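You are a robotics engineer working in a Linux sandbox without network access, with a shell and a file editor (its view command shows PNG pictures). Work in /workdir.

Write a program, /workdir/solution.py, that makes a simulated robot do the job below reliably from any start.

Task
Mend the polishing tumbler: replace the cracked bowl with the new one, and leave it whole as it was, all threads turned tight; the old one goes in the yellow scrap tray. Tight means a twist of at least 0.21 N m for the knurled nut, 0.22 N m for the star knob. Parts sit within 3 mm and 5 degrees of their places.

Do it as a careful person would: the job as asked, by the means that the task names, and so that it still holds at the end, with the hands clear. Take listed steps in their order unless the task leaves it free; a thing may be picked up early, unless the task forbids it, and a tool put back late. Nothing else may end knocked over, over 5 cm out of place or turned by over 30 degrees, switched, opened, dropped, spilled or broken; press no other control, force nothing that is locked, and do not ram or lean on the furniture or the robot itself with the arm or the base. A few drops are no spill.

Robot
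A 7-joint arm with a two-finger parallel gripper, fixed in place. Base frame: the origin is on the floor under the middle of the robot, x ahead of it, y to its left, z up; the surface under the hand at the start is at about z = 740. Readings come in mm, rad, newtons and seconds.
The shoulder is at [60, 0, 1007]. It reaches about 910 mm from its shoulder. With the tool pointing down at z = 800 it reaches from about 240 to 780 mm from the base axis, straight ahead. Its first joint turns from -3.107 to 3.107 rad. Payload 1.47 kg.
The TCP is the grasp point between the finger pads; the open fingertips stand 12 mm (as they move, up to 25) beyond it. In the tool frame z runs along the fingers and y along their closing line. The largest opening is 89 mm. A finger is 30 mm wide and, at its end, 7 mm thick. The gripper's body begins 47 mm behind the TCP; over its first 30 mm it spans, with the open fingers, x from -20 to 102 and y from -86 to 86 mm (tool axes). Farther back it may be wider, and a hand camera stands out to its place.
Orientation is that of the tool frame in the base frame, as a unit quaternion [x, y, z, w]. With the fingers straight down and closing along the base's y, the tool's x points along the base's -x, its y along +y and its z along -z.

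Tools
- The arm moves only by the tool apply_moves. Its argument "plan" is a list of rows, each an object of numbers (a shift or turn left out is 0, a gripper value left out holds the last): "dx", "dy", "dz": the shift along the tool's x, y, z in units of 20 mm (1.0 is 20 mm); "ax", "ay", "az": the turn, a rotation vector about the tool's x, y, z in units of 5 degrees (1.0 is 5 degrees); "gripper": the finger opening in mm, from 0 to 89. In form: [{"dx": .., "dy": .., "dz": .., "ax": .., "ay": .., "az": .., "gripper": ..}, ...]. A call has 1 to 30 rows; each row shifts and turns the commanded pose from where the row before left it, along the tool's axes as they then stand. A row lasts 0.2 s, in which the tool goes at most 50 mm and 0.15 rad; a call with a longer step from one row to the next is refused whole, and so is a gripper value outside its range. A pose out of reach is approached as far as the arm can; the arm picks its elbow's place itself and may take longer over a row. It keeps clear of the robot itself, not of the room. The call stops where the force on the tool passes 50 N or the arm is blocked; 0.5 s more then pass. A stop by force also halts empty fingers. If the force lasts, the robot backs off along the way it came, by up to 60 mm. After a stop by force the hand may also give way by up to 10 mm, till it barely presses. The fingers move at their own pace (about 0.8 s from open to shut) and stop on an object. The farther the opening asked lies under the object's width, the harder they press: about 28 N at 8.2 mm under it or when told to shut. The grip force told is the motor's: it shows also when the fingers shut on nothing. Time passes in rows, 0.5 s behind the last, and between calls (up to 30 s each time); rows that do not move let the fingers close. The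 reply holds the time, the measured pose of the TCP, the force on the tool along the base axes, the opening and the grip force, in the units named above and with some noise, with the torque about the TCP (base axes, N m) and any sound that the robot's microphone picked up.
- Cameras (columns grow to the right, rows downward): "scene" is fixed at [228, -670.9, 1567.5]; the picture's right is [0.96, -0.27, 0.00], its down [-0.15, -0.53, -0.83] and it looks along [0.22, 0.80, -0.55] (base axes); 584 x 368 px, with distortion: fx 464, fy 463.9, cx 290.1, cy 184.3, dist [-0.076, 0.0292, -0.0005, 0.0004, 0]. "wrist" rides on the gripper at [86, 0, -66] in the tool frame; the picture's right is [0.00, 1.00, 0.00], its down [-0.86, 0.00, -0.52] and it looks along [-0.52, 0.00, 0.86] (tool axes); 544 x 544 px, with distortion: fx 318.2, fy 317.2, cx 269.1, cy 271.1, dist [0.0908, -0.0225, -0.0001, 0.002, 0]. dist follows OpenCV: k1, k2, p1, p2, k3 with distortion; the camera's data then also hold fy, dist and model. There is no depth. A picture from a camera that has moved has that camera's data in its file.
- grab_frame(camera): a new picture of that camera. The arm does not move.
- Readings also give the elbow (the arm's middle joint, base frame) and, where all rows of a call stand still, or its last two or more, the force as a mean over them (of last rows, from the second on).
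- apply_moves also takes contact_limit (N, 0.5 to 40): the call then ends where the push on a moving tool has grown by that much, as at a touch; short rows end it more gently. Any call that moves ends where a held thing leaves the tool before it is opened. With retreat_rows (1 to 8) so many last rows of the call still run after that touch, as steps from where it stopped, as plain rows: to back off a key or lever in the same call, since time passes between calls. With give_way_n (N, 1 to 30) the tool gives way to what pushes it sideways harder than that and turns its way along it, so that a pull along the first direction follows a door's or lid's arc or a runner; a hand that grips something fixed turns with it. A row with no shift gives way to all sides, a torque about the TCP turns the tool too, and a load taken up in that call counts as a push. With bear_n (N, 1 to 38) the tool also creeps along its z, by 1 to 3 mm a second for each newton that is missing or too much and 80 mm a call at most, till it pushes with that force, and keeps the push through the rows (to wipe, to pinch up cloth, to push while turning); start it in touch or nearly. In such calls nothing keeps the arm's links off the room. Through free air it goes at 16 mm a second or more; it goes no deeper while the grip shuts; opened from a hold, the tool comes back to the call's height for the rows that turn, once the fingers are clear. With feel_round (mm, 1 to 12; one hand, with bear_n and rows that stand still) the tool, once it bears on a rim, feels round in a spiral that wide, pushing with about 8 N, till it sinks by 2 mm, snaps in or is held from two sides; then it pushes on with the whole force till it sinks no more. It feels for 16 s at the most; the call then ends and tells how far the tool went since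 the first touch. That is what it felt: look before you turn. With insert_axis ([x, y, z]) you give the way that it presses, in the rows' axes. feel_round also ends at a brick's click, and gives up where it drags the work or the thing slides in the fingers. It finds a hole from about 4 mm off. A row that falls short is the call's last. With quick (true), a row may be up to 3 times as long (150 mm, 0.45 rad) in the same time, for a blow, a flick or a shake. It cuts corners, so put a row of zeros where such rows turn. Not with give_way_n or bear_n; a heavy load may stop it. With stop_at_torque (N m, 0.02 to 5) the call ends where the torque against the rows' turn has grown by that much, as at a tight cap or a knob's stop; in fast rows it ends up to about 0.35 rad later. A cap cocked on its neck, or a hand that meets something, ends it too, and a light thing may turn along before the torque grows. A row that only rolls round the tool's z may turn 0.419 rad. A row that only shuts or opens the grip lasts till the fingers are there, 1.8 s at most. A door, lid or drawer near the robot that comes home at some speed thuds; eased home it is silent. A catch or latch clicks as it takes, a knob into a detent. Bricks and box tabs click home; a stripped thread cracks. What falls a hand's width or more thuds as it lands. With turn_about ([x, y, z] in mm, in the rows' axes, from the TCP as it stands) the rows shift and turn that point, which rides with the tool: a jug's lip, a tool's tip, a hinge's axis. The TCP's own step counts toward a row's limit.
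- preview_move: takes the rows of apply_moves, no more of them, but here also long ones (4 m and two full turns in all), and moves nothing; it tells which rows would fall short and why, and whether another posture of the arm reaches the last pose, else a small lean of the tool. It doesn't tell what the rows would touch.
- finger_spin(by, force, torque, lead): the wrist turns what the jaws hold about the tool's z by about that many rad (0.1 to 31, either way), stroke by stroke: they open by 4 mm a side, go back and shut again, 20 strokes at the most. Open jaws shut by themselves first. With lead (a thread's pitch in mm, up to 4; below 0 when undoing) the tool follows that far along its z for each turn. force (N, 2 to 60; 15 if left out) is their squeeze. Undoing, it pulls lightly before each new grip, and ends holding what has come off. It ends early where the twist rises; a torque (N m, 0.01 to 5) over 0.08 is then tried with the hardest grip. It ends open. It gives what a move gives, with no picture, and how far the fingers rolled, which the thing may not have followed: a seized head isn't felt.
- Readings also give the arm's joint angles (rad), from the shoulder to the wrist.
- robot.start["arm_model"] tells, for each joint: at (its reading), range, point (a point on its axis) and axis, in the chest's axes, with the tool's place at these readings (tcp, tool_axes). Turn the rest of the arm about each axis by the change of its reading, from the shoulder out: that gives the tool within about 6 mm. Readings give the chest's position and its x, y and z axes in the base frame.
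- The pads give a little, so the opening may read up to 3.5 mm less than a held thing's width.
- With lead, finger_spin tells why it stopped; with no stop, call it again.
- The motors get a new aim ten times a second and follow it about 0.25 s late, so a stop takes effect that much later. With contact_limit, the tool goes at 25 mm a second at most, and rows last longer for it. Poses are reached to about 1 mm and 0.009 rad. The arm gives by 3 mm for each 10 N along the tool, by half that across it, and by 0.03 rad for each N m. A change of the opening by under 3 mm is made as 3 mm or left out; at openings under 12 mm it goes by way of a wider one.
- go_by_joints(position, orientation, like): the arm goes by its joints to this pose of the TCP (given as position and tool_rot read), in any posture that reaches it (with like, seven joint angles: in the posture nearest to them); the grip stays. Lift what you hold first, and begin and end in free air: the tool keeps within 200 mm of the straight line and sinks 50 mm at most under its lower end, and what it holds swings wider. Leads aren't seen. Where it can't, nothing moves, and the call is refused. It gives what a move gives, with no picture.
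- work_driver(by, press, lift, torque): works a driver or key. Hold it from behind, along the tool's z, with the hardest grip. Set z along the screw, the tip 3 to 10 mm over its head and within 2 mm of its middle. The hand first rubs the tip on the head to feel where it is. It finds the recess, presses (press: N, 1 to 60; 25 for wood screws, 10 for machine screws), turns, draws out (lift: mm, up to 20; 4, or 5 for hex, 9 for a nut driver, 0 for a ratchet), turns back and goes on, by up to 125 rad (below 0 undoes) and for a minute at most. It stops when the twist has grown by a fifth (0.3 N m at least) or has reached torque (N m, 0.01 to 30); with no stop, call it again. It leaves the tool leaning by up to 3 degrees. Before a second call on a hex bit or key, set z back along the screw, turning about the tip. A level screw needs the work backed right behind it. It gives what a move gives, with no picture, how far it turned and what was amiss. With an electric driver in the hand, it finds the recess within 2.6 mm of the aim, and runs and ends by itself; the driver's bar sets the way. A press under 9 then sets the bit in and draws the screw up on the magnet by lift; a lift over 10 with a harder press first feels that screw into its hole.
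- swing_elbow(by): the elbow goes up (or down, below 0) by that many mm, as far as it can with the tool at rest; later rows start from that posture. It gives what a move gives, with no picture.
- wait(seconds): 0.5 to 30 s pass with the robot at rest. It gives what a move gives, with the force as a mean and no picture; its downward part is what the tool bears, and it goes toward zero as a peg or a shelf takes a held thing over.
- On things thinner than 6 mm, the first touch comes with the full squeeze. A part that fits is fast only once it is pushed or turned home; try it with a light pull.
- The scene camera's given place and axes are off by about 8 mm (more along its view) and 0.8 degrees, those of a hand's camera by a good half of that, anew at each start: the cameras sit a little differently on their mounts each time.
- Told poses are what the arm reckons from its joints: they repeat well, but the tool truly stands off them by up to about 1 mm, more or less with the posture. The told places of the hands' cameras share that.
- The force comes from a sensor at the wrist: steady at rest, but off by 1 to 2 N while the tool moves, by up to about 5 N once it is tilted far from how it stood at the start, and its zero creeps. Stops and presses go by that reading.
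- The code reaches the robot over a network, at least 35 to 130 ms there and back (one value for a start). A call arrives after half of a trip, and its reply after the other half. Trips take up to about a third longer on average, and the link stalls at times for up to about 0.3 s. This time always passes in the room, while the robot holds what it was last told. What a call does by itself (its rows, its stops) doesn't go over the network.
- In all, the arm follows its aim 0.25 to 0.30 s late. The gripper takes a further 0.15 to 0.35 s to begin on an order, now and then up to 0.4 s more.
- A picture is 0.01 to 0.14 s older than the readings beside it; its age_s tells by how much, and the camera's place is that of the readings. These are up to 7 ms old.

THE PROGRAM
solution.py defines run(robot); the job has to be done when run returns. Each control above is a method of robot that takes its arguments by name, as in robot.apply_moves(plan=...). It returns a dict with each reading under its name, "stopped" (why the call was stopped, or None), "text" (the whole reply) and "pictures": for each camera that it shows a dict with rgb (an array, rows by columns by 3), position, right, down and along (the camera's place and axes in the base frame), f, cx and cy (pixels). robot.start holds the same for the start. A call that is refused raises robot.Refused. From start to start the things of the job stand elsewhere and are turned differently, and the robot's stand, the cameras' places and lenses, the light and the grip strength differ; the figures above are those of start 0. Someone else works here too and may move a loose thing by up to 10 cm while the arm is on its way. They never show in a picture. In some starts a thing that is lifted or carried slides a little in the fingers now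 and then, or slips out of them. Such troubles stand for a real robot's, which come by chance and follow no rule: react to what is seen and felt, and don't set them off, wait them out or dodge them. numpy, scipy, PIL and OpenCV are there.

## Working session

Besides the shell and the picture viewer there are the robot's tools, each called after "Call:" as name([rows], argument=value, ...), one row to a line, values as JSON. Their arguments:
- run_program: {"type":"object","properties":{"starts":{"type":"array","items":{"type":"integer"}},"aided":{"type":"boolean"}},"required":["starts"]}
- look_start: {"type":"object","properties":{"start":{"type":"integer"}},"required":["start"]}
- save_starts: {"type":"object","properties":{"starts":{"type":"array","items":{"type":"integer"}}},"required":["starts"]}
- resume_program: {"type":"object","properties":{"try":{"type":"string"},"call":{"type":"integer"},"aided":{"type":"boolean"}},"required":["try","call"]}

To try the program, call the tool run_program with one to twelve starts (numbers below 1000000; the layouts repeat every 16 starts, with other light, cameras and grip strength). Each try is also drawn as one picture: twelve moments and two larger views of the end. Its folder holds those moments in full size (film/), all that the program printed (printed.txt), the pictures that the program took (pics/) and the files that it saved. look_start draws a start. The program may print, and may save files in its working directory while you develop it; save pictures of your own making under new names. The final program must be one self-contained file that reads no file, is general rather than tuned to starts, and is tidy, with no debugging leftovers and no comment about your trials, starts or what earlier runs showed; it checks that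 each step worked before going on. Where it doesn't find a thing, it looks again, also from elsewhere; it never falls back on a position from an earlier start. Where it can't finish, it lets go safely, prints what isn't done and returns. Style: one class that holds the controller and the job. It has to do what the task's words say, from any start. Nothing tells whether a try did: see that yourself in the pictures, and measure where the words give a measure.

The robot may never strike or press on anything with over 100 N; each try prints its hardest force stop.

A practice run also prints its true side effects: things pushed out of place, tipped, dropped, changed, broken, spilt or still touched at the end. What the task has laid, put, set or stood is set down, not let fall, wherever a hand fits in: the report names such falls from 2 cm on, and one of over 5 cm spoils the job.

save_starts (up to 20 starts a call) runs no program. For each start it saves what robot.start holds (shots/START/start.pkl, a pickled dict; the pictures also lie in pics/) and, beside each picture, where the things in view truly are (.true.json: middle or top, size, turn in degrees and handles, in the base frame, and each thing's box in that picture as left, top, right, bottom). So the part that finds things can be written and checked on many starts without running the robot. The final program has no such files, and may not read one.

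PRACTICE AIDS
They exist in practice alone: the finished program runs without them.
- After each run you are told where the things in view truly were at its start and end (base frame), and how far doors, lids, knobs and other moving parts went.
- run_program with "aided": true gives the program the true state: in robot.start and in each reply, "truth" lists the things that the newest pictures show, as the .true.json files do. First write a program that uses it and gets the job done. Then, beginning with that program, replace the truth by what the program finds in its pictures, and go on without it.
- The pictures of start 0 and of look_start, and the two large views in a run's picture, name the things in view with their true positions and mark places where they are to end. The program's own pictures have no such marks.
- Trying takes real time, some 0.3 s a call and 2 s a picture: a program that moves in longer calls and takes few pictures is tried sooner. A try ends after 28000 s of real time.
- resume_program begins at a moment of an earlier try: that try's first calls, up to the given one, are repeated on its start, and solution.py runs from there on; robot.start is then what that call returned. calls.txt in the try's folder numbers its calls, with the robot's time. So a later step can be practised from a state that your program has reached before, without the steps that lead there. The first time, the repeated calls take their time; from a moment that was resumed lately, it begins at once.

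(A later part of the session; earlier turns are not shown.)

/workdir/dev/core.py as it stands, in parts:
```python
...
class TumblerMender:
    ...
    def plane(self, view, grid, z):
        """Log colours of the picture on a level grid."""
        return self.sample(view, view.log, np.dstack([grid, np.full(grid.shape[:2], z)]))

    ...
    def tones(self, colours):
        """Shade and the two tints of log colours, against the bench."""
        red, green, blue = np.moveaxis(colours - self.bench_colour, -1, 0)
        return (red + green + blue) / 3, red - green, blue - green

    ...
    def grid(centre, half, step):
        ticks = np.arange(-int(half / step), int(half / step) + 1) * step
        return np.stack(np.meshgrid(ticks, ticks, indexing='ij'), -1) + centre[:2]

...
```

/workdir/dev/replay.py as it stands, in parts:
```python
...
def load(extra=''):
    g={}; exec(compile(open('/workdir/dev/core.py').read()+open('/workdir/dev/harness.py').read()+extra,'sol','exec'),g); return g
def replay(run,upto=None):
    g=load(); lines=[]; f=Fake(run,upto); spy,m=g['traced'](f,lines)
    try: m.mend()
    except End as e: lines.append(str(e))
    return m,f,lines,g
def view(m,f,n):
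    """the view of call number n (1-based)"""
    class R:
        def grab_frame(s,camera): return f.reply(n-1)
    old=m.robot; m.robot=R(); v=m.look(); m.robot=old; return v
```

```bash
cd /workdir/runs; echo --- 1; grep -B6 -A3 -m1 '^!!' 013_start1/trace.txt | cut -c1-150; grep -A22 'transfer (new' 013_start1/trace.txt | tail -13 | cut -c1-260; echo --- 3; grep -B5 -m1 '^!!' 013_start3/trace.txt | cut -c1-190; tail -48 013_start3/trace.txt | cut -c1-130 | awk 'NR<14 || NR>42 || NR%6==0'
```

```text
--- 1
 follow_stud (view) -> True axis [632.51, 314.93]
  #122 apply1  t288.5 p[632.7, 316.4, 983.0] F[-0.1, 0.4, -0.7] Tz0.01 g47.6 j7 0.044  
  #123 apply3 {'contact_limit': 4.0} t292.4 p[632.5, 316.0, 899.0] F[0.0, 0.3, -0.2] Tz0.02 g47.9 j7 0.052  
 feel (900.00,4.00) -> False err [-0.01, 1.07, -0.45]
  #124 apply1  t293.8 p[632.2, 317.5, 902.2] F[-0.6, 1.0, 3.3] Tz0.0 g30.1 j7 0.052  
  #125 apply1  t295.2 p[632.4, 316.0, 899.3] F[-0.2, 0.3, -0.4] Tz0.0 g47.9 j7 0.051  
!! take_off: LookupError('the rubber cushion was missed')
  #126 apply1  t295.9 p[632.3, 316.2, 899.4] F[0.1, 0.2, -0.2] Tz0.0 g47.9 j7 0.051  
  #127 apply5  t297.5 p[632.1, 315.8, 995.9] F[0.1, 0.4, -0.4] Tz0.01 g47.9 j7 0.04  
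  #128 pic
  #161 apply23  t364.7 p[568.8, 282.1, 1032.7] F[0.3, 0.1, -2.3] Tz0.02 g4.9 j7 1.67  
  #162 pic
 weigh_up (new,view) -> True offset [1.22, 71.5, -76.0]
  #163 apply1  t365.5 p[569.3, 284.2, 1029.3] F[-0.2, 0.3, -1.9] Tz0.01 g4.9 j7 1.676  
  #164 apply1 {'contact_limit': 5.0} t366.7 p[569.1, 283.9, 1014.6] F[0.1, 0.3, -2.1] Tz0.0 g4.9 j7 1.677  
 feel (1015.50,5.00) -> False err [-0.28, 1.31, -0.35]
  #165 apply3 {'contact_limit': 3.0} t369.5 p[569.3, 283.3, 969.5] F[-0.6, -1.4, -0.8] Tz-0.09 g4.9 j7 1.7 stopped in row 2: the force on the tool changed by as much a 
 feel (897.00) -> True err [-0.08, 0.71, 0.0]
  #166 apply2 {'contact_limit': 12.0} t372.4 p[569.3, 283.9, 1029.0] F[0.0, 0.4, -1.6] Tz0.0 g4.9 j7 1.682  
 feel (1030.00,12.00) -> False err [-0.08, 1.31, -0.45]
  #167 apply3  t373.6 p[569.2, 283.6, 1033.4] F[0.3, 0.2, -1.9] Tz-0.01 g4.9 j7 1.681  
  #168 pic
 weigh_up (new,view) -> True offset [1.13, 71.4, -76.0]
--- 3
  #124 apply1  t316.4 p[367.8, 365.9, 985.1] F[-0.2, -0.7, 0.4] Tz0.01 g47.7 j7 0.005  
  #125 apply3 {'contact_limit': 4.0} t320.4 p[367.9, 366.3, 900.9] F[-0.1, -0.6, 0.2] Tz0.01 g47.7 j7 0.037  
 feel (900.00,4.00) -> False err [-0.22, 1.3, 0.35]
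  #126 apply1  t321.9 p[368.2, 365.6, 901.7] F[1.3, -5.3, 7.6] Tz0.05 g34.1 j7 0.037  
  #127 apply3 {'contact_limit': 8.0} t322.4 p[368.2, 366.5, 904.1] F[0.8, -1.4, 2.5] Tz0.01 g28.8 j7 0.037 stopped in row 1: the held thing left the tool; the commande 
!! take_off: LookupError('the rubber cushion slipped from the fingers')
 follow_stud (view) -> True axis [367.89, 365.05]
 spot (view,fibre,[368.5, 365.1, 970.65],10) -> {foot=[367.46, 364.65, 970.65] score=0.69} 
 weigh_up (fibre,view) -> True offset [-1.01, 0.5, -25.6]
  #278 apply1  t637.0 p[368.7, 365.5, 979.4] F[-0.6, -0.6, 0.4] Tz0.02 g27.3 j7 0.007  
  #279 apply1 {'contact_limit': 5.0} t638.2 p[368.8, 365.3, 965.0] F[-0.4, -0.6, 0.3] Tz0.01 g27.3 j7 0.012  
 feel (965.10,5.00) -> False err [-0.13, -0.19, -0.65]
  #280 apply1 {'contact_limit': 3.0} t639.7 p[369.3, 365.1, 950.8] F[-0.4, -0.6, 0.9] Tz0.0 g27.3 j7 0.017 stopped in row 1: the f
 feel (946.60) -> True err [0.37, -0.39, 0.0]
  #281 apply1  t641.0 p[369.3, 365.1, 950.8] F[-0.4, -0.6, 0.5] Tz0.0 g39.1 j7 0.017  
  #282 apply2  t642.0 p[368.7, 364.9, 996.4] F[-0.8, -0.6, 0.2] Tz0.0 g39.1 j7 0.003  
  #283 go_by0  t642.8 p[368.7, 365.2, 996.8] F[-0.5, -0.8, 0.5] Tz0.0 g39.1 j7 0.003  
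== transfer (knob,put_on)
 choose (knob,[534.0, 330.0, 740.0],([0.0, 0.0, -26.5]),[0.0, 0.17, 0.35]) -> {score=23.00 foot=[534.0, 330.0, 740.0] point=[534.0
  #287 apply1  t647.9 p[534.5, 329.9, 801.0] F[-0.4, -0.7, 0.5] Tz0.01 g49.3 j7 0.131  
 spot (view,lid,[367.89, 365.05, 889.0],120) -> {foot=[368.46, 365.31, 889.0] score=0.56} 
 feel (966.00,5.00) -> False err [0.98, -0.61, 0.15]
  #299 apply11 {'stop_at_torque': 0.08} t670.7 p[368.6, 364.0, 964.2] F[0.9, -6.9, 3.4] Tz0.03 g37.2 j7 2.217  
  #305 apply11 {'stop_at_torque': 0.08} t698.3 p[367.4, 364.8, 962.6] F[-0.1, -1.3, 0.5] Tz0.02 g37.5 j7 -1.501 stopped in row 3: 
  #306 finge0 {'by': 3.0, 'force': 25.0, 'torque': 0.3, 'lead': 1.0} t706.5 p[368.7, 363.9, 962.0] F[-0.5, -0.5, 0.0] Tz0.01 g55.5
  #307 finge0 {'by': 3.0, 'force': 25.0, 'torque': 0.3, 'lead': 1.0} t723.6 p[368.3, 364.5, 961.9] F[-0.8, -0.9, 0.1] Tz-0.01 g55.
  #308 finge0 {'by': 3.0, 'force': 25.0, 'torque': 0.3, 'lead': 1.0} t749.4 p[368.2, 364.7, 962.0] F[-0.6, -0.6, 0.3] Tz0.0 g56.4 
!! put_on: RuntimeError('the star knob does not tighten')
  #309 apply3 {'contact_limit': 8.0} t753.4 p[367.4, 364.6, 1046.6] F[-0.5, -0.8, 0.3] Tz0.0 g56.4 j7 2.248  
 feel (1046.00,8.00) -> False err [-0.8, -0.1, 0.05]
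```

```bash
cd /workdir/runs; for k in 0 1 3 6 9; do echo "--- $k"; grep -E 'weigh_up' 013_start$k/trace.txt | sed -E 's/ weigh_up \(([a-z]+),view\) -> (T|F)[a-z]* offset/\1 \2/' | tr -d '\n' | sed 's/, -[0-9.]*\]/] /g'; echo; grep -A12 'transfer (cushion,lay' 013_start$k/trace.txt | grep -A2 "contact_limit': 4" | grep '#' | cut -c1-110; grep -c feel_round 013_start$k/trace.txt; done; grep -h feel_round 013_start*/trace.txt | cut -c1-400 | head -3; cd ../dev; python3 -W ignore - <<'E' 2>&1 | tail -8
from replay import *
m,f,l,g=replay('013_start4',9)
v=view(m,f,7); lid=m.parts['lid']
print(m.bench_colour)
c=m.plane(v,m.grid(np.array([489,317.]),70,5),900); print([np.nanpercentile(t,[10,50,90]).round(2) for t in m.tones(c)])
import pickle
for c in f.calls[:0]: pass
d=pickle.load(open('/workdir/runs/013_start3/calls.pkl','rb'))['calls']
print({c[2]['stopped'][c[2]['stopped'].find(':'):] for c in d if c[2].get('stopped')})
E
```

```text
--- 0
knob T [-1.04, 1.07] fibre T [-0.43, -0.55] lid T [1.01, 0.88] nut T [-2.65, -0.1] steel T [0.98, -0.13] cushion T [2.2, 0.67] old T [-0.89, 71.58] new T [-0.19, 71.45] cushion T [0.95, -0.27] cushion T [0.42, -0.72] steel T [0.2, -0.57] nut T [1.18, 0.84] lid T [0.17, -0.57] fibre T [-0.15, -0.04] knob T [0.3, 0.71] 
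  #119 apply3 {'contact_limit': 4.0} t286.0 p[506.6, 334.9, 900.2] F[0.1, 0.1, 0.3] Tz0.01 g47.6 j7 0.091  
  #120 apply1  t287.2 p[506.6, 334.9, 901.3] F[-0.1, 0.4, 0.2] Tz0.01 g35.7 j7 0.091  
0
--- 1
knob T [-1.86, 0.04] fibre T [-1.22, 0.15] lid T [0.11, 0.22] nut T [-0.18, -0.11] steel T [0.04, -0.13] cushion T [1.1, 0.53] old T [0.8, 70.8] new T [1.22, 71.5] new T [1.13, 71.4] new T [1.3, 71.18] new T [1.24, 71.23] new T [1.39, 71.02] 
  #123 apply3 {'contact_limit': 4.0} t292.4 p[632.5, 316.0, 899.0] F[0.0, 0.3, -0.2] Tz0.02 g47.9 j7 0.052  
  #124 apply1  t293.8 p[632.2, 317.5, 902.2] F[-0.6, 1.0, 3.3] Tz0.0 g30.1 j7 0.052  
0
--- 3
knob T [2.53, 0.75] fibre T [-0.87, 0.59] lid T [-0.09, 0.49] nut T [-1.83, 0.23] steel T [0.87, -0.04] cushion T [-1.14, 0.27] old T [2.36, 72.68] new T [0.4, 72.49] new T [0.7, 72.17] new T [0.38, 72.36] new T [0.38, 72.23] cushion T [2.16, 0.45] steel T [-0.21, 0.45] nut T [0.21, -0.98] lid T [0.11, 0.56] fibre T [-1.01, 0.5] knob T [-0.68, -0.88] 
  #125 apply3 {'contact_limit': 4.0} t320.4 p[367.9, 366.3, 900.9] F[-0.1, -0.6, 0.2] Tz0.01 g47.7 j7 0.037  
  #126 apply1  t321.9 p[368.2, 365.6, 901.7] F[1.3, -5.3, 7.6] Tz0.05 g34.1 j7 0.037  
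0
--- 6
knob T [0.16, 0.05] fibre T [1.07, 1.28] lid T [1.0, 0.15] nut T [-0.82, 0.23] steel T [-0.58, 0.43] cushion T [0.77, 0.34] old T [0.07, 72.38] new T [1.12, 72.56] cushion T [0.03, 0.09] steel T [-1.11, 0.05] nut T [0.59, -0.48] nut T [0.21, -0.18] lid T [-0.04, 0.2] fibre T [0.6, 0.69] knob T [-0.49, -0.61] 
  #119 apply3 {'contact_limit': 4.0} t289.6 p[485.8, 373.2, 901.1] F[-0.4, 0.2, 0.3] Tz0.01 g47.2 j7 0.08  
  #120 apply1  t291.2 p[485.9, 373.0, 901.2] F[-0.4, 0.0, 0.4] Tz0.0 g35.2 j7 0.08  
0
--- 9
knob T [0.95, 0.42] fibre T [1.01, -0.61] lid T [0.12, -0.12] nut T [-1.9, 0.6] steel T [-0.04, -0.16] cushion T [-0.83, -0.16] old T [0.04, 71.73] new T [0.75, -72.44] new T [1.31, -72.35] new T [1.1, -73.04] cushion T [-0.08, -0.14] steel T [-1.59, -0.15] nut T [-0.75, 0.07] lid T [-0.62, -0.76] lid T [-1.15, -0.25] lid T [-1.06, -0.11] lid T [-1.13, -0.33] fibre T [-0.49, 0.15] knob T [-0.01, 0.59] 
  #119 apply3 {'contact_limit': 4.0} t290.8 p[517.4, 418.5, 900.0] F[0.1, -0.3, -0.1] Tz0.0 g48.1 j7 0.089  
  #120 apply1  t292.2 p[517.4, 418.5, 899.9] F[0.1, -0.3, 0.0] Tz0.0 g35.9 j7 0.089  
1
  #294 apply2 {'bear_n': 6.0, 'feel_round': 4.0} t646.2 p[517.3, 417.0, 963.2] F[-4.1, 7.7, 5.2] Tz-0.02 g36.5 j7 -1.869  the tool went since the first touch: [0.1, -0.7, -0.1]
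[4.78953  4.698184 4.713522]
[array([0.18, 0.53, 0.6 ]), array([-0.11, -0.09, -0.08]), array([-0.05, -0.04,  0.02])]
{': the held thing left the tool; the commanded pose is now the measured one', ': the torque grew by the amount asked; the commanded pose is now the measured one', 'r', ": the force on the tool changed by as much as was asked; the commanded pose now lies on the row's line, as far along as the tool got"}
```

```bash
cd /workdir/runs; for k in 3 6 9; do echo "--- $k"; sed -n '/transfer (new/,$p' 013_start$k/trace.txt | grep -E -B1 '^==|feel .*True' | grep -E '^==|stopped in' | sed -E "s/ apply[0-9]* \{'contact_limit': / /; s/stopped in.*//; s/Tz.*//; s/== transfer//; s/ t[0-9.]+ / /" | tr -d '\n'; echo; done; grep -h finge 013_start[069]/trace.txt | cut -c60-330
```

```text
--- 3
 (new,put_on)  #167 3.0} p[320.7, 309.8, 932.1] F[0.5, -2.3, -1.1]   #173 3.0} p[320.7, 309.9, 953.5] F[0.2, -1.9, -1.0]   #179 3.0} p[321.0, 310.1, 928.9] F[-0.2, -2.0, -1.0]   #185 3.0} p[320.8, 309.9, 902.1] F[0.2, -3.2, 0.7]  (cushion,put_on) (steel,put_on)  #215 3.0} p[368.8, 364.4, 905.4] F[-0.8, -0.8, 0.8]  (nut,put_on)  #230 3.0} p[368.1, 364.5, 918.5] F[-0.2, -0.6, 1.2]  (lid,put_on)  #265 3.0} p[369.1, 365.6, 927.5] F[-0.3, -0.5, 0.7]  (fibre,put_on)  #280 3.0} p[369.3, 365.1, 950.8] F[-0.4, -0.6, 0.9]  (knob,put_on)  #295 3.0} p[367.7, 364.2, 963.5] F[2.7, -1.1, 0.3] 
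--- 6
 (new,put_on)  #154 3.0} p[430.4, 326.0, 902.2] F[-0.2, -0.6, -1.0]  (cushion,put_on) (steel,put_on)  #184 3.0} p[486.8, 372.0, 904.4] F[-0.5, -0.2, 0.3]  (nut,put_on)  #199 3.0} p[487.0, 371.7, 927.8] F[-0.6, -0.1, -0.4]   #205 3.0} p[486.2, 372.0, 918.5] F[-0.6, -0.2, 0.5]  (lid,put_on)  #240 3.0} p[486.8, 372.6, 928.1] F[-0.3, 0.5, 0.7]  (fibre,put_on)  #255 3.0} p[486.0, 372.2, 951.6] F[-0.8, 0.5, 1.1]  (knob,put_on)  #270 3.0} p[486.3, 372.1, 963.7] F[1.3, -1.5, 0.3] 
--- 9
 (new,put_on)  #154 3.0} p[464.1, 368.9, 921.1] F[-0.3, -1.0, -2.3]   #160 3.0} p[464.1, 368.8, 904.7] F[-0.5, -1.2, -1.6]   #166 3.0} p[463.8, 368.9, 900.8] F[0.0, -0.7, 0.2]  (cushion,put_on) (steel,put_on)  #196 3.0} p[518.2, 418.5, 904.4] F[-0.4, -0.1, -0.5]  (nut,put_on)  #211 3.0} p[517.4, 417.4, 917.8] F[-0.1, 0.4, 0.2]  (lid,put_on)  #246 3.0} p[518.0, 418.3, 949.5] F[-0.8, 0.0, -1.5]   #252 3.0} p[518.1, 418.6, 949.1] F[-1.3, -0.6, -1.3]   #258 3.0} p[518.0, 418.3, 948.9] F[-1.7, -0.6, -1.1]   #264 3.0} p[517.9, 418.5, 926.0] F[-1.0, 0.0, -0.2]  (fibre,put_on)  #279 3.0} p[517.4, 418.3, 949.9] F[-0.6, 0.0, 0.3]  (knob,put_on)  #293 5.0} p[517.0, 418.3, 971.2] F[-0.8, -0.5, -0.3]   #295 3.0} p[517.2, 417.2, 963.2] F[-0.3, 0.3, 0.0] 
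ad': 1.0} t517.5 p[507.9, 335.8, 911.2] F[-0.4, -0.1, -0.4] Tz0.01 g41.1 j7 0.702 the twist at the wrist rose to the torque asked for fingers rolled: 0.175 | strokes: 2
ad': 1.0} t676.5 p[508.9, 334.9, 957.5] F[-0.4, -0.2, -0.4] Tz0.0 g55.8 j7 0.887 the twist at the wrist rose to the torque asked for fingers rolled: 0.367 | strokes: 2
ad': 1.0} t550.6 p[485.3, 372.1, 910.4] F[-0.6, 0.2, 0.2] Tz0.0 g41.3 j7 1.148 the twist at the wrist rose to the torque asked for fingers rolled: 2.496 | strokes: 5
ad': 1.0} t711.0 p[486.7, 372.0, 958.2] F[-0.4, 0.5, 0.1] Tz-0.01 g56.3 j7 0.66 the twist at the wrist rose to the torque asked for fingers rolled: 0.175 | strokes: 2
ad': 1.0} t543.1 p[516.6, 417.6, 910.1] F[-0.6, 0.0, -0.1] Tz0.0 g41.2 j7 0.768 the twist at the wrist rose to the torque asked for fingers rolled: 0.175 | strokes: 2
ad': 1.0} t739.4 p[518.1, 417.5, 957.7] F[-0.8, 0.1, -0.3] Tz-0.01 g55.7 j7 0.642 the twist at the wrist rose to the torque asked for fingers rolled: 0.017 | strokes: 2
```

```bash
cd /workdir; ls; ls dev; wc -l dev/core.py; sed -n 1,330p dev/core.py
```

```text
__pycache__
dev
pics
runs
shots
solution.py
start0
base.py
build.sh
cal.py
col.py
core.py
geo.py
harness.py
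kin.py
lay.py
load.py
mont.py
mounts.pkl
replay.py
showmap.py
x_survey.py
zoom.py
912 dev/core.py
"""Replaces the cracked bowl of a polishing tumbler.

Knob, fibre washer, lid, nut, steel washer and cushion come off the stud and are
laid aside, the cracked bowl goes in the scrap tray, the new one goes on, and the
parts go back in reverse order, with nut and knob turned tight.

Lengths are in mm and angles in rad. The hand's attitude is a roll (0: camera on
the side away from the robot) and a tilt about the fingers' closing line.
LookupError means that a part is not where it should be and has to be fetched
anew; RuntimeError means that the job cannot go on.
"""
from types import SimpleNamespace

import cv2
import numpy as np
from scipy import ndimage
from scipy.optimize import least_squares
from scipy.spatial.transform import Rotation

UP = np.array([0.0, 0.0, 1.0])
SHOULDER = np.array([60.0, 0.0, 1007.0])
ARM_SPAN = 643.0            # shoulder to wrist, a little short of full stretch
WRIST_BACK = 247.0          # wrist behind the TCP ...
WRIST_ASIDE = 76.0          # ... and beside the tool's axis
PALM_BACK = 46.0
ROLL_LIMIT = 2.2
PITCH = 1.0
STROKE_RISE = PITCH * ROLL_LIMIT / np.pi
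TIGHT = 0.30                # N m

# Heights are those over a bench at BENCH; a touch ties the arm's readings to them.
BENCH = 740.0
TRAY_FLOOR = BENCH + 4
REST_TOP = BENCH + 13
STUD_TOP = BENCH + 206
CRUISE = STUD_TOP + 50      # TCP height at which small parts clear the tumbler
BOWL_CRUISE = STUD_TOP + 88
RIM_GRIP = 73.0             # a bowl is held by its wall, this far from its axis

# seat: foot's height in the tumbler; hold: TCP over the foot; width: between the pads;
# rim, bore: (radius, height) of visible circles; face: ring (radii, height) with the
# colour tint (log red/green, log blue/green) and shade (log brightness), against the bench.
PARTS = dict(
    knob=dict(name='star knob', seat=191, height=20, hold=26.5, width=37.5, thread=6.2,
              rim=(17.5, 20), bore=(3.3, 20), face=(5, 13, 20), tint=(0, .03), shade=(-1.7, -.45)),
    fibre=dict(name='fibre washer', seat=185, height=6, hold=25.6, width=27.5,
               rim=(14, 6), bore=(4, 6), face=(6, 12, 6), tint=(.75, -.12), shade=(-1.5, 0)),
    lid=dict(name='lid', seat=149, height=36, hold=38, width=42.5,
             rim=(78.05, 9), bore=(3.7, 36), face=(40, 72, 11), tint=(.03, -.07), shade=(-.2, .6)),
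    nut=dict(name='knurled nut', seat=144, height=16, hold=26.5, width=27.2, thread=6.5,
             rim=(13.5, 16), bore=(4.2, 16), face=(6, 11, 16), tint=(.23, -.78), shade=(-1.2, .5)),
    steel=dict(name='steel washer', seat=139, height=5, hold=25.6, width=28.9,
               rim=(14.5, 5), bore=(5.2, 5), face=(7, 13, 5), tint=(0, .04), shade=(-.6, .7)),
    cushion=dict(name='rubber cushion', seat=131, height=8, hold=26.5, width=35.7, shut=30,
                 rim=(18, 8), bore=(4.6, 8), face=(7, 16, 8), tint=(0, .02), shade=(-1.9, -.55)),
    old=dict(name='cracked bowl', seat=85, height=70, hold=76, width=5.1, bowl=True,
             rim=(75.5, 70), bore=(4.6, 46), face=(20, 66, 70), tint=(-.14, .1), shade=(-1.4, 0)),
    new=dict(name='new bowl', seat=85, height=70, hold=76, width=5.1, bowl=True,
             rim=(75.5, 70), bore=(4.6, 46), face=(20, 66, 70), tint=(-.65, .55), shade=(-1.5, 0)))
STACK = ('knob', 'fibre', 'lid', 'nut', 'steel', 'cushion')
TRAY = dict(size=(200, 200), z=BENCH + 22, tint=(.17, -.9), shade=(-1.0, .3))
REST = dict(size=(140, 44), z=BENCH + 6, tint=(.27, -.3), shade=(-1.1, -.1))
REST_SLOTS = (-48, 0, 48)

CELL = 3.0                  # of the bench's map, which is centred on the shoulder
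MAP_HALF = 330
LEVELS = BENCH + np.array([30, 75, 115, 160, 210, 265])


class TumblerMender:
    """Holds the arm's controller, the vision, the map of the bench and the job."""

    def __init__(self, robot):
        self.robot = robot
        self.reading = robot.start
        self.datum = 0.0
        self.mount = np.zeros(6)
        self.bench_colour = None
        self.axis = self.tray = self.rest = self.held = None
        self.parts = {key: SimpleNamespace(**{**dict(
            key=key, thread=0, shut=0, bowl=False, at=None, booked=None, offset=None,
            on_stud=key != 'new'), **spec}) for key, spec in PARTS.items()}
        for part in self.parts.values():
            part.seat += BENCH
        ticks = np.arange(-MAP_HALF, MAP_HALF + 1) * CELL
        self.cells = np.stack(np.meshgrid(ticks, ticks, indexing='ij'), -1) + SHOULDER[:2]
        self.bare = self.outside = None
        self.take_aim()

    # ------------------------------------------------------------------ geometry

    @staticmethod
    def bearing(point):
        return np.arctan2(point[..., 1] - SHOULDER[1], point[..., 0] - SHOULDER[0])

    @staticmethod
    def yaw(angle):
        return Rotation.from_rotvec(np.multiply.outer(angle, UP)).as_matrix()

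    def attitude(self, point, roll, tilt):
        """The tool's axes, as columns, for one TCP position or many."""
        lean = np.diag([1.0, -1.0, -1.0]) @ Rotation.from_rotvec([0, tilt, 0]).as_matrix()
        return self.yaw(self.bearing(point) - roll) @ lean

    def stance(self):
        """Roll and tilt of the commanded pose."""
        heading = np.arctan2(self.frame[0, 1], -self.frame[1, 1])
        roll = (self.bearing(self.point) - heading + np.pi) % (2 * np.pi) - np.pi
        tilt = np.arcsin(self.frame[2, 0])
        return roll, tilt if abs(tilt) > 0.03 else 0.0

    def tcp_for(self, foot, offset, roll):
        """Where the TCP stands when a part, held with this offset, has its foot there."""
        point = foot
        for _ in range(5):
            point = foot - self.yaw(self.bearing(point) - roll) @ offset
        return point

    def wrist(self, point, roll, tilt):
        along = self.attitude(point, roll, tilt)[..., 2]
        flange = point - WRIST_BACK * along
        inward = SHOULDER - flange
        inward -= along * np.sum(inward * along, -1, keepdims=True)
        return flange + WRIST_ASIDE * inward / np.linalg.norm(inward, axis=-1, keepdims=True)

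    def spare_reach(self, point, roll, tilt):
        return ARM_SPAN - np.linalg.norm(self.wrist(point, roll, tilt) - SHOULDER, axis=-1)

    def within_reach(self, point, roll, tilt):
        """The point, drawn toward the robot as far as it has to be."""
        point = np.array(point, float)
        outward = self.yaw(self.bearing(point))[:, 0]
        for _ in range(6):
            point += outward * min(0.0, self.spare_reach(point, roll, tilt))
        return point

    @staticmethod
    def fingertip(gap):
        """How far the fingertips stand beyond the TCP."""
        return np.sqrt(55 ** 2 - (gap / 2 - 8.9) ** 2) - 30.04

    # ----------------------------------------------------------------------- arm

    def pose(self):
        return (np.array(self.reading['position']) - self.datum * UP,
                Rotation.from_quat(self.reading['tool_rot']).as_matrix())

    def take_aim(self):
        self.point, self.frame = self.pose()

    def row(self, point=None, frame=None):
        """The row that takes the commanded pose to the given one."""
        point = self.point if point is None else point
        frame = self.frame if frame is None else frame
        shift = self.frame.T @ (point - self.point) / 20
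        turn = Rotation.from_matrix(self.frame.T @ frame).as_rotvec(degrees=True) / 5
        self.point, self.frame = point, frame
        return dict(zip(('dx', 'dy', 'dz', 'ax', 'ay', 'az'), map(float, (*shift, *turn))))

    def rows_to(self, point, roll, tilt, step=40.0):
        start, (roll0, tilt0) = self.point, self.stance()
        point = np.array(point, float)
        swing = abs(self.bearing(point) - roll - self.bearing(start) + roll0) + abs(tilt - tilt0)
        count = int(max(np.linalg.norm(point - start) / step, swing / 0.12)) + 1
        rows = []
        for share in np.arange(1, count + 1) / count:
            way = (roll0 + share * (roll - roll0), tilt0 + share * (tilt - tilt0))
            via = self.within_reach(start + share * (point - start), *way)
            rows.append(self.row(via, self.attitude(via, *way)))
        return rows

    def rows_up(self, rise):
        count = int(abs(rise) / 40) + 1
        return [self.row(self.point + rise / count * UP) for _ in range(count)]

    def rows_roll(self, angle, pace=0.4):
        count = int(np.ceil(abs(angle) / pace - 1e-6))
        self.frame = self.frame @ self.yaw(angle)
        return [dict(az=float(np.degrees(angle / count) / 5)) for _ in range(count)]

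    def send(self, rows, **limits):
        """Runs the rows; tells why they were stopped, or None."""
        for first in range(0, len(rows), 30):
            self.reading = self.robot.apply_moves(plan=rows[first:first + 30], **limits)
            stopped = self.reading['stopped']
            if not stopped and np.linalg.norm(self.pose()[0] - self.point) > 12:
                stopped = 'the arm fell short'
            if stopped:
                self.take_aim()
                return stopped
        return None

    def move(self, rows):
        """A move that nothing should stop."""
        stopped = self.send(rows)
        self.check_hold()
        if stopped:
            raise RuntimeError('a move was stopped: ' + stopped)

    def feel(self, z, force=3.0):
        """Goes straight up or down to a height, gently; tells whether it touched something."""
        line, frame = self.point[:2], self.frame
        stopped = self.send(self.rows_up(z - self.point[2]), contact_limit=force)
        self.check_hold()
        if stopped:
            self.point, self.frame = np.append(line, self.point[2]), frame
        return bool(stopped)

    def grip(self, opening):
        self.send([dict(gripper=float(opening))])

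    def anchor(self, point, roll, tilt, like=None):
        """Goes to a pose by the joints, which also ties the commanded pose down exactly."""
        point = np.array(point, float)
        frame = self.attitude(point, roll, tilt)
        self.reading = self.robot.go_by_joints(
            position=list(point + self.datum * UP), like=like or self.reading['joint angles'],
            orientation=list(Rotation.from_matrix(frame).as_quat()))
        self.point, self.frame = point, frame
        self.check_hold()
        if self.reading['stopped']:
            self.take_aim()
            raise RuntimeError('a move was stopped: ' + self.reading['stopped'])

    def travel(self, point, roll, tilt=0.0):
        """Up, across above everything on the bench, and down to the point."""
        level = max(BOWL_CRUISE if self.held and self.held.bowl else CRUISE, point[2])
        rows = []
        if self.point[2] < level - 1:
            rows += self.rows_to([*self.point[:2], level], *self.stance()) + [{}]
        if not self.held and not self.stance()[1] and abs(roll - self.stance()[0]) > 1:
            rows += self.rows_roll(roll - self.stance()[0])
        rows += self.rows_to([*point[:2], level], roll, tilt)
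        if point[2] < level:
            rows += [{}] + self.rows_to(point, roll, tilt)
        self.move(rows)

    def holds(self, part):
        return -3.0 < self.reading['finger_gap'] - part.width < 2.5

    def check_hold(self):
        part = self.held
        if part and ('left the tool' in (self.reading['stopped'] or '') or not self.holds(part)):
            self.held, part.at = None, self.pose()[0] * [1, 1, 0] + BENCH * UP
            raise LookupError(f'the {part.name} slipped from the fingers')

    # -------------------------------------------------------------------- camera

    def look(self):
        picture = self.robot.grab_frame(camera='wrist')['pictures']['wrist']
        left, _, right = np.linalg.svd(np.array([picture[k] for k in ('right', 'down', 'along')]).T)
        rgb = np.asarray(picture['rgb'], np.float32)
        return SimpleNamespace(
            place=np.array(picture['position'], float), axes=left @ right, rgb=rgb,
            log=np.log(cv2.GaussianBlur(rgb, (0, 0), 0.7) + 12),
            lens=np.array([[picture['f'], 0, picture['cx']],
                           [0, picture.get('fy', picture['f']), picture['cy']], [0, 0, 1]]),
            dist=np.array(picture.get('dist', np.zeros(5)), float))

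    def camera(self, view, mount=None):
        """The camera's place and axes, corrected for how it sits on its mount."""
        mount = self.mount if mount is None else mount
        return (view.place + view.axes @ mount[:3],
                view.axes @ Rotation.from_rotvec(mount[3:]).as_matrix())

    def project(self, view, points):
        place, axes = self.camera(view)
        local = (points - place) @ axes
        x, y = (np.clip(local[..., k] / np.maximum(local[..., 2], 1e-3), -1.3, 1.3) for k in (0, 1))
        k1, k2, p1, p2, k3 = view.dist
        rr = x * x + y * y
        gain = 1 + rr * (k1 + rr * (k2 + rr * k3))
        flat = np.stack([x * gain + 2 * p1 * x * y + p2 * (rr + 2 * x * x),
                         y * gain + 2 * p2 * x * y + p1 * (rr + 2 * y * y)], -1)
        return (flat * view.lens.diagonal()[:2] + view.lens[:2, 2]).astype(np.float32)

    def sample(self, view, image, points):
        """The image's values at a 2-D array of points in space; NaN outside the picture."""
        return cv2.remap(image, self.project(view, points), None, cv2.INTER_LINEAR,
                         borderMode=cv2.BORDER_CONSTANT, borderValue=(np.nan,) * 3)

    def plane(self, view, grid, z):
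        """Log colours of the picture on a level grid."""
        return self.sample(view, view.log, np.dstack([grid, np.full(grid.shape[:2], z)]))

    def meet(self, view, rays, z, mount=None):
        place, axes = self.camera(view, mount)
        rays = rays @ axes.T
        return place[:2] + rays[:, :2] * ((z - place[2]) / rays[:, 2:])

    def pixel_size(self, view, point):
        place, axes = self.camera(view)
        return max((point - place) @ axes[:, 2], 50.0) / view.lens[0, 0]

    # -------------------------------------------------------------------- vision

    def tones(self, colours):
        """Shade and the two tints of log colours, against the bench."""
        red, green, blue = np.moveaxis(colours - self.bench_colour, -1, 0)
        return (red + green + blue) / 3, red - green, blue - green

    def matches(self, colours, tint, shade):
        level, red, blue = self.tones(colours)
        slack = 0.07 + 0.33 * np.hypot(*tint)
        return (np.hypot(red - tint[0], blue - tint[1]) < slack) & (shade[0] < level) & (level < shade[1])

    @staticmethod
    def ring_mean(image, inner, outer, weight=None):
        reach = int(outer + 2)
        u, v = np.mgrid[-reach:reach + 1, -reach:reach + 1]
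        kernel = np.clip(np.minimum(np.hypot(u, v) - inner, outer - np.hypot(u, v)) + 1, 0, 1)
        kernel = kernel / kernel.sum() * (weight(2 * np.arctan2(v, u)) if weight else 1)
        return cv2.filter2D(image.astype(np.float32), -1, kernel.astype(np.float32),
                            borderType=cv2.BORDER_CONSTANT)

    def ring_score(self, colours, radius):
        """For each cell, how well edges follow a circle of that many cells round it (to 1)."""
        du, dv = (np.nan_to_num(d) for d in np.gradient(colours, axis=(0, 1)))
        uu, uv, vv = (du * du).sum(2), (du * dv).sum(2), (dv * dv).sum(2)
        norm = uu + vv + 0.02 ** 2
        return (self.ring_mean((uu - vv) / norm, radius, radius, np.cos)
                + self.ring_mean(2 * uv / norm, radius, radius, np.sin))

    @staticmethod
    def grid(centre, half, step):
        ticks = np.arange(-int(half / step), int(half / step) + 1) * step
        return np.stack(np.meshgrid(ticks, ticks, indexing='ij'), -1) + centre[:2]

    def outline(self, view, centre, radius, slack, count=48):
        """Viewing rays through the strongest edge near a level circle, all the way round."""
```

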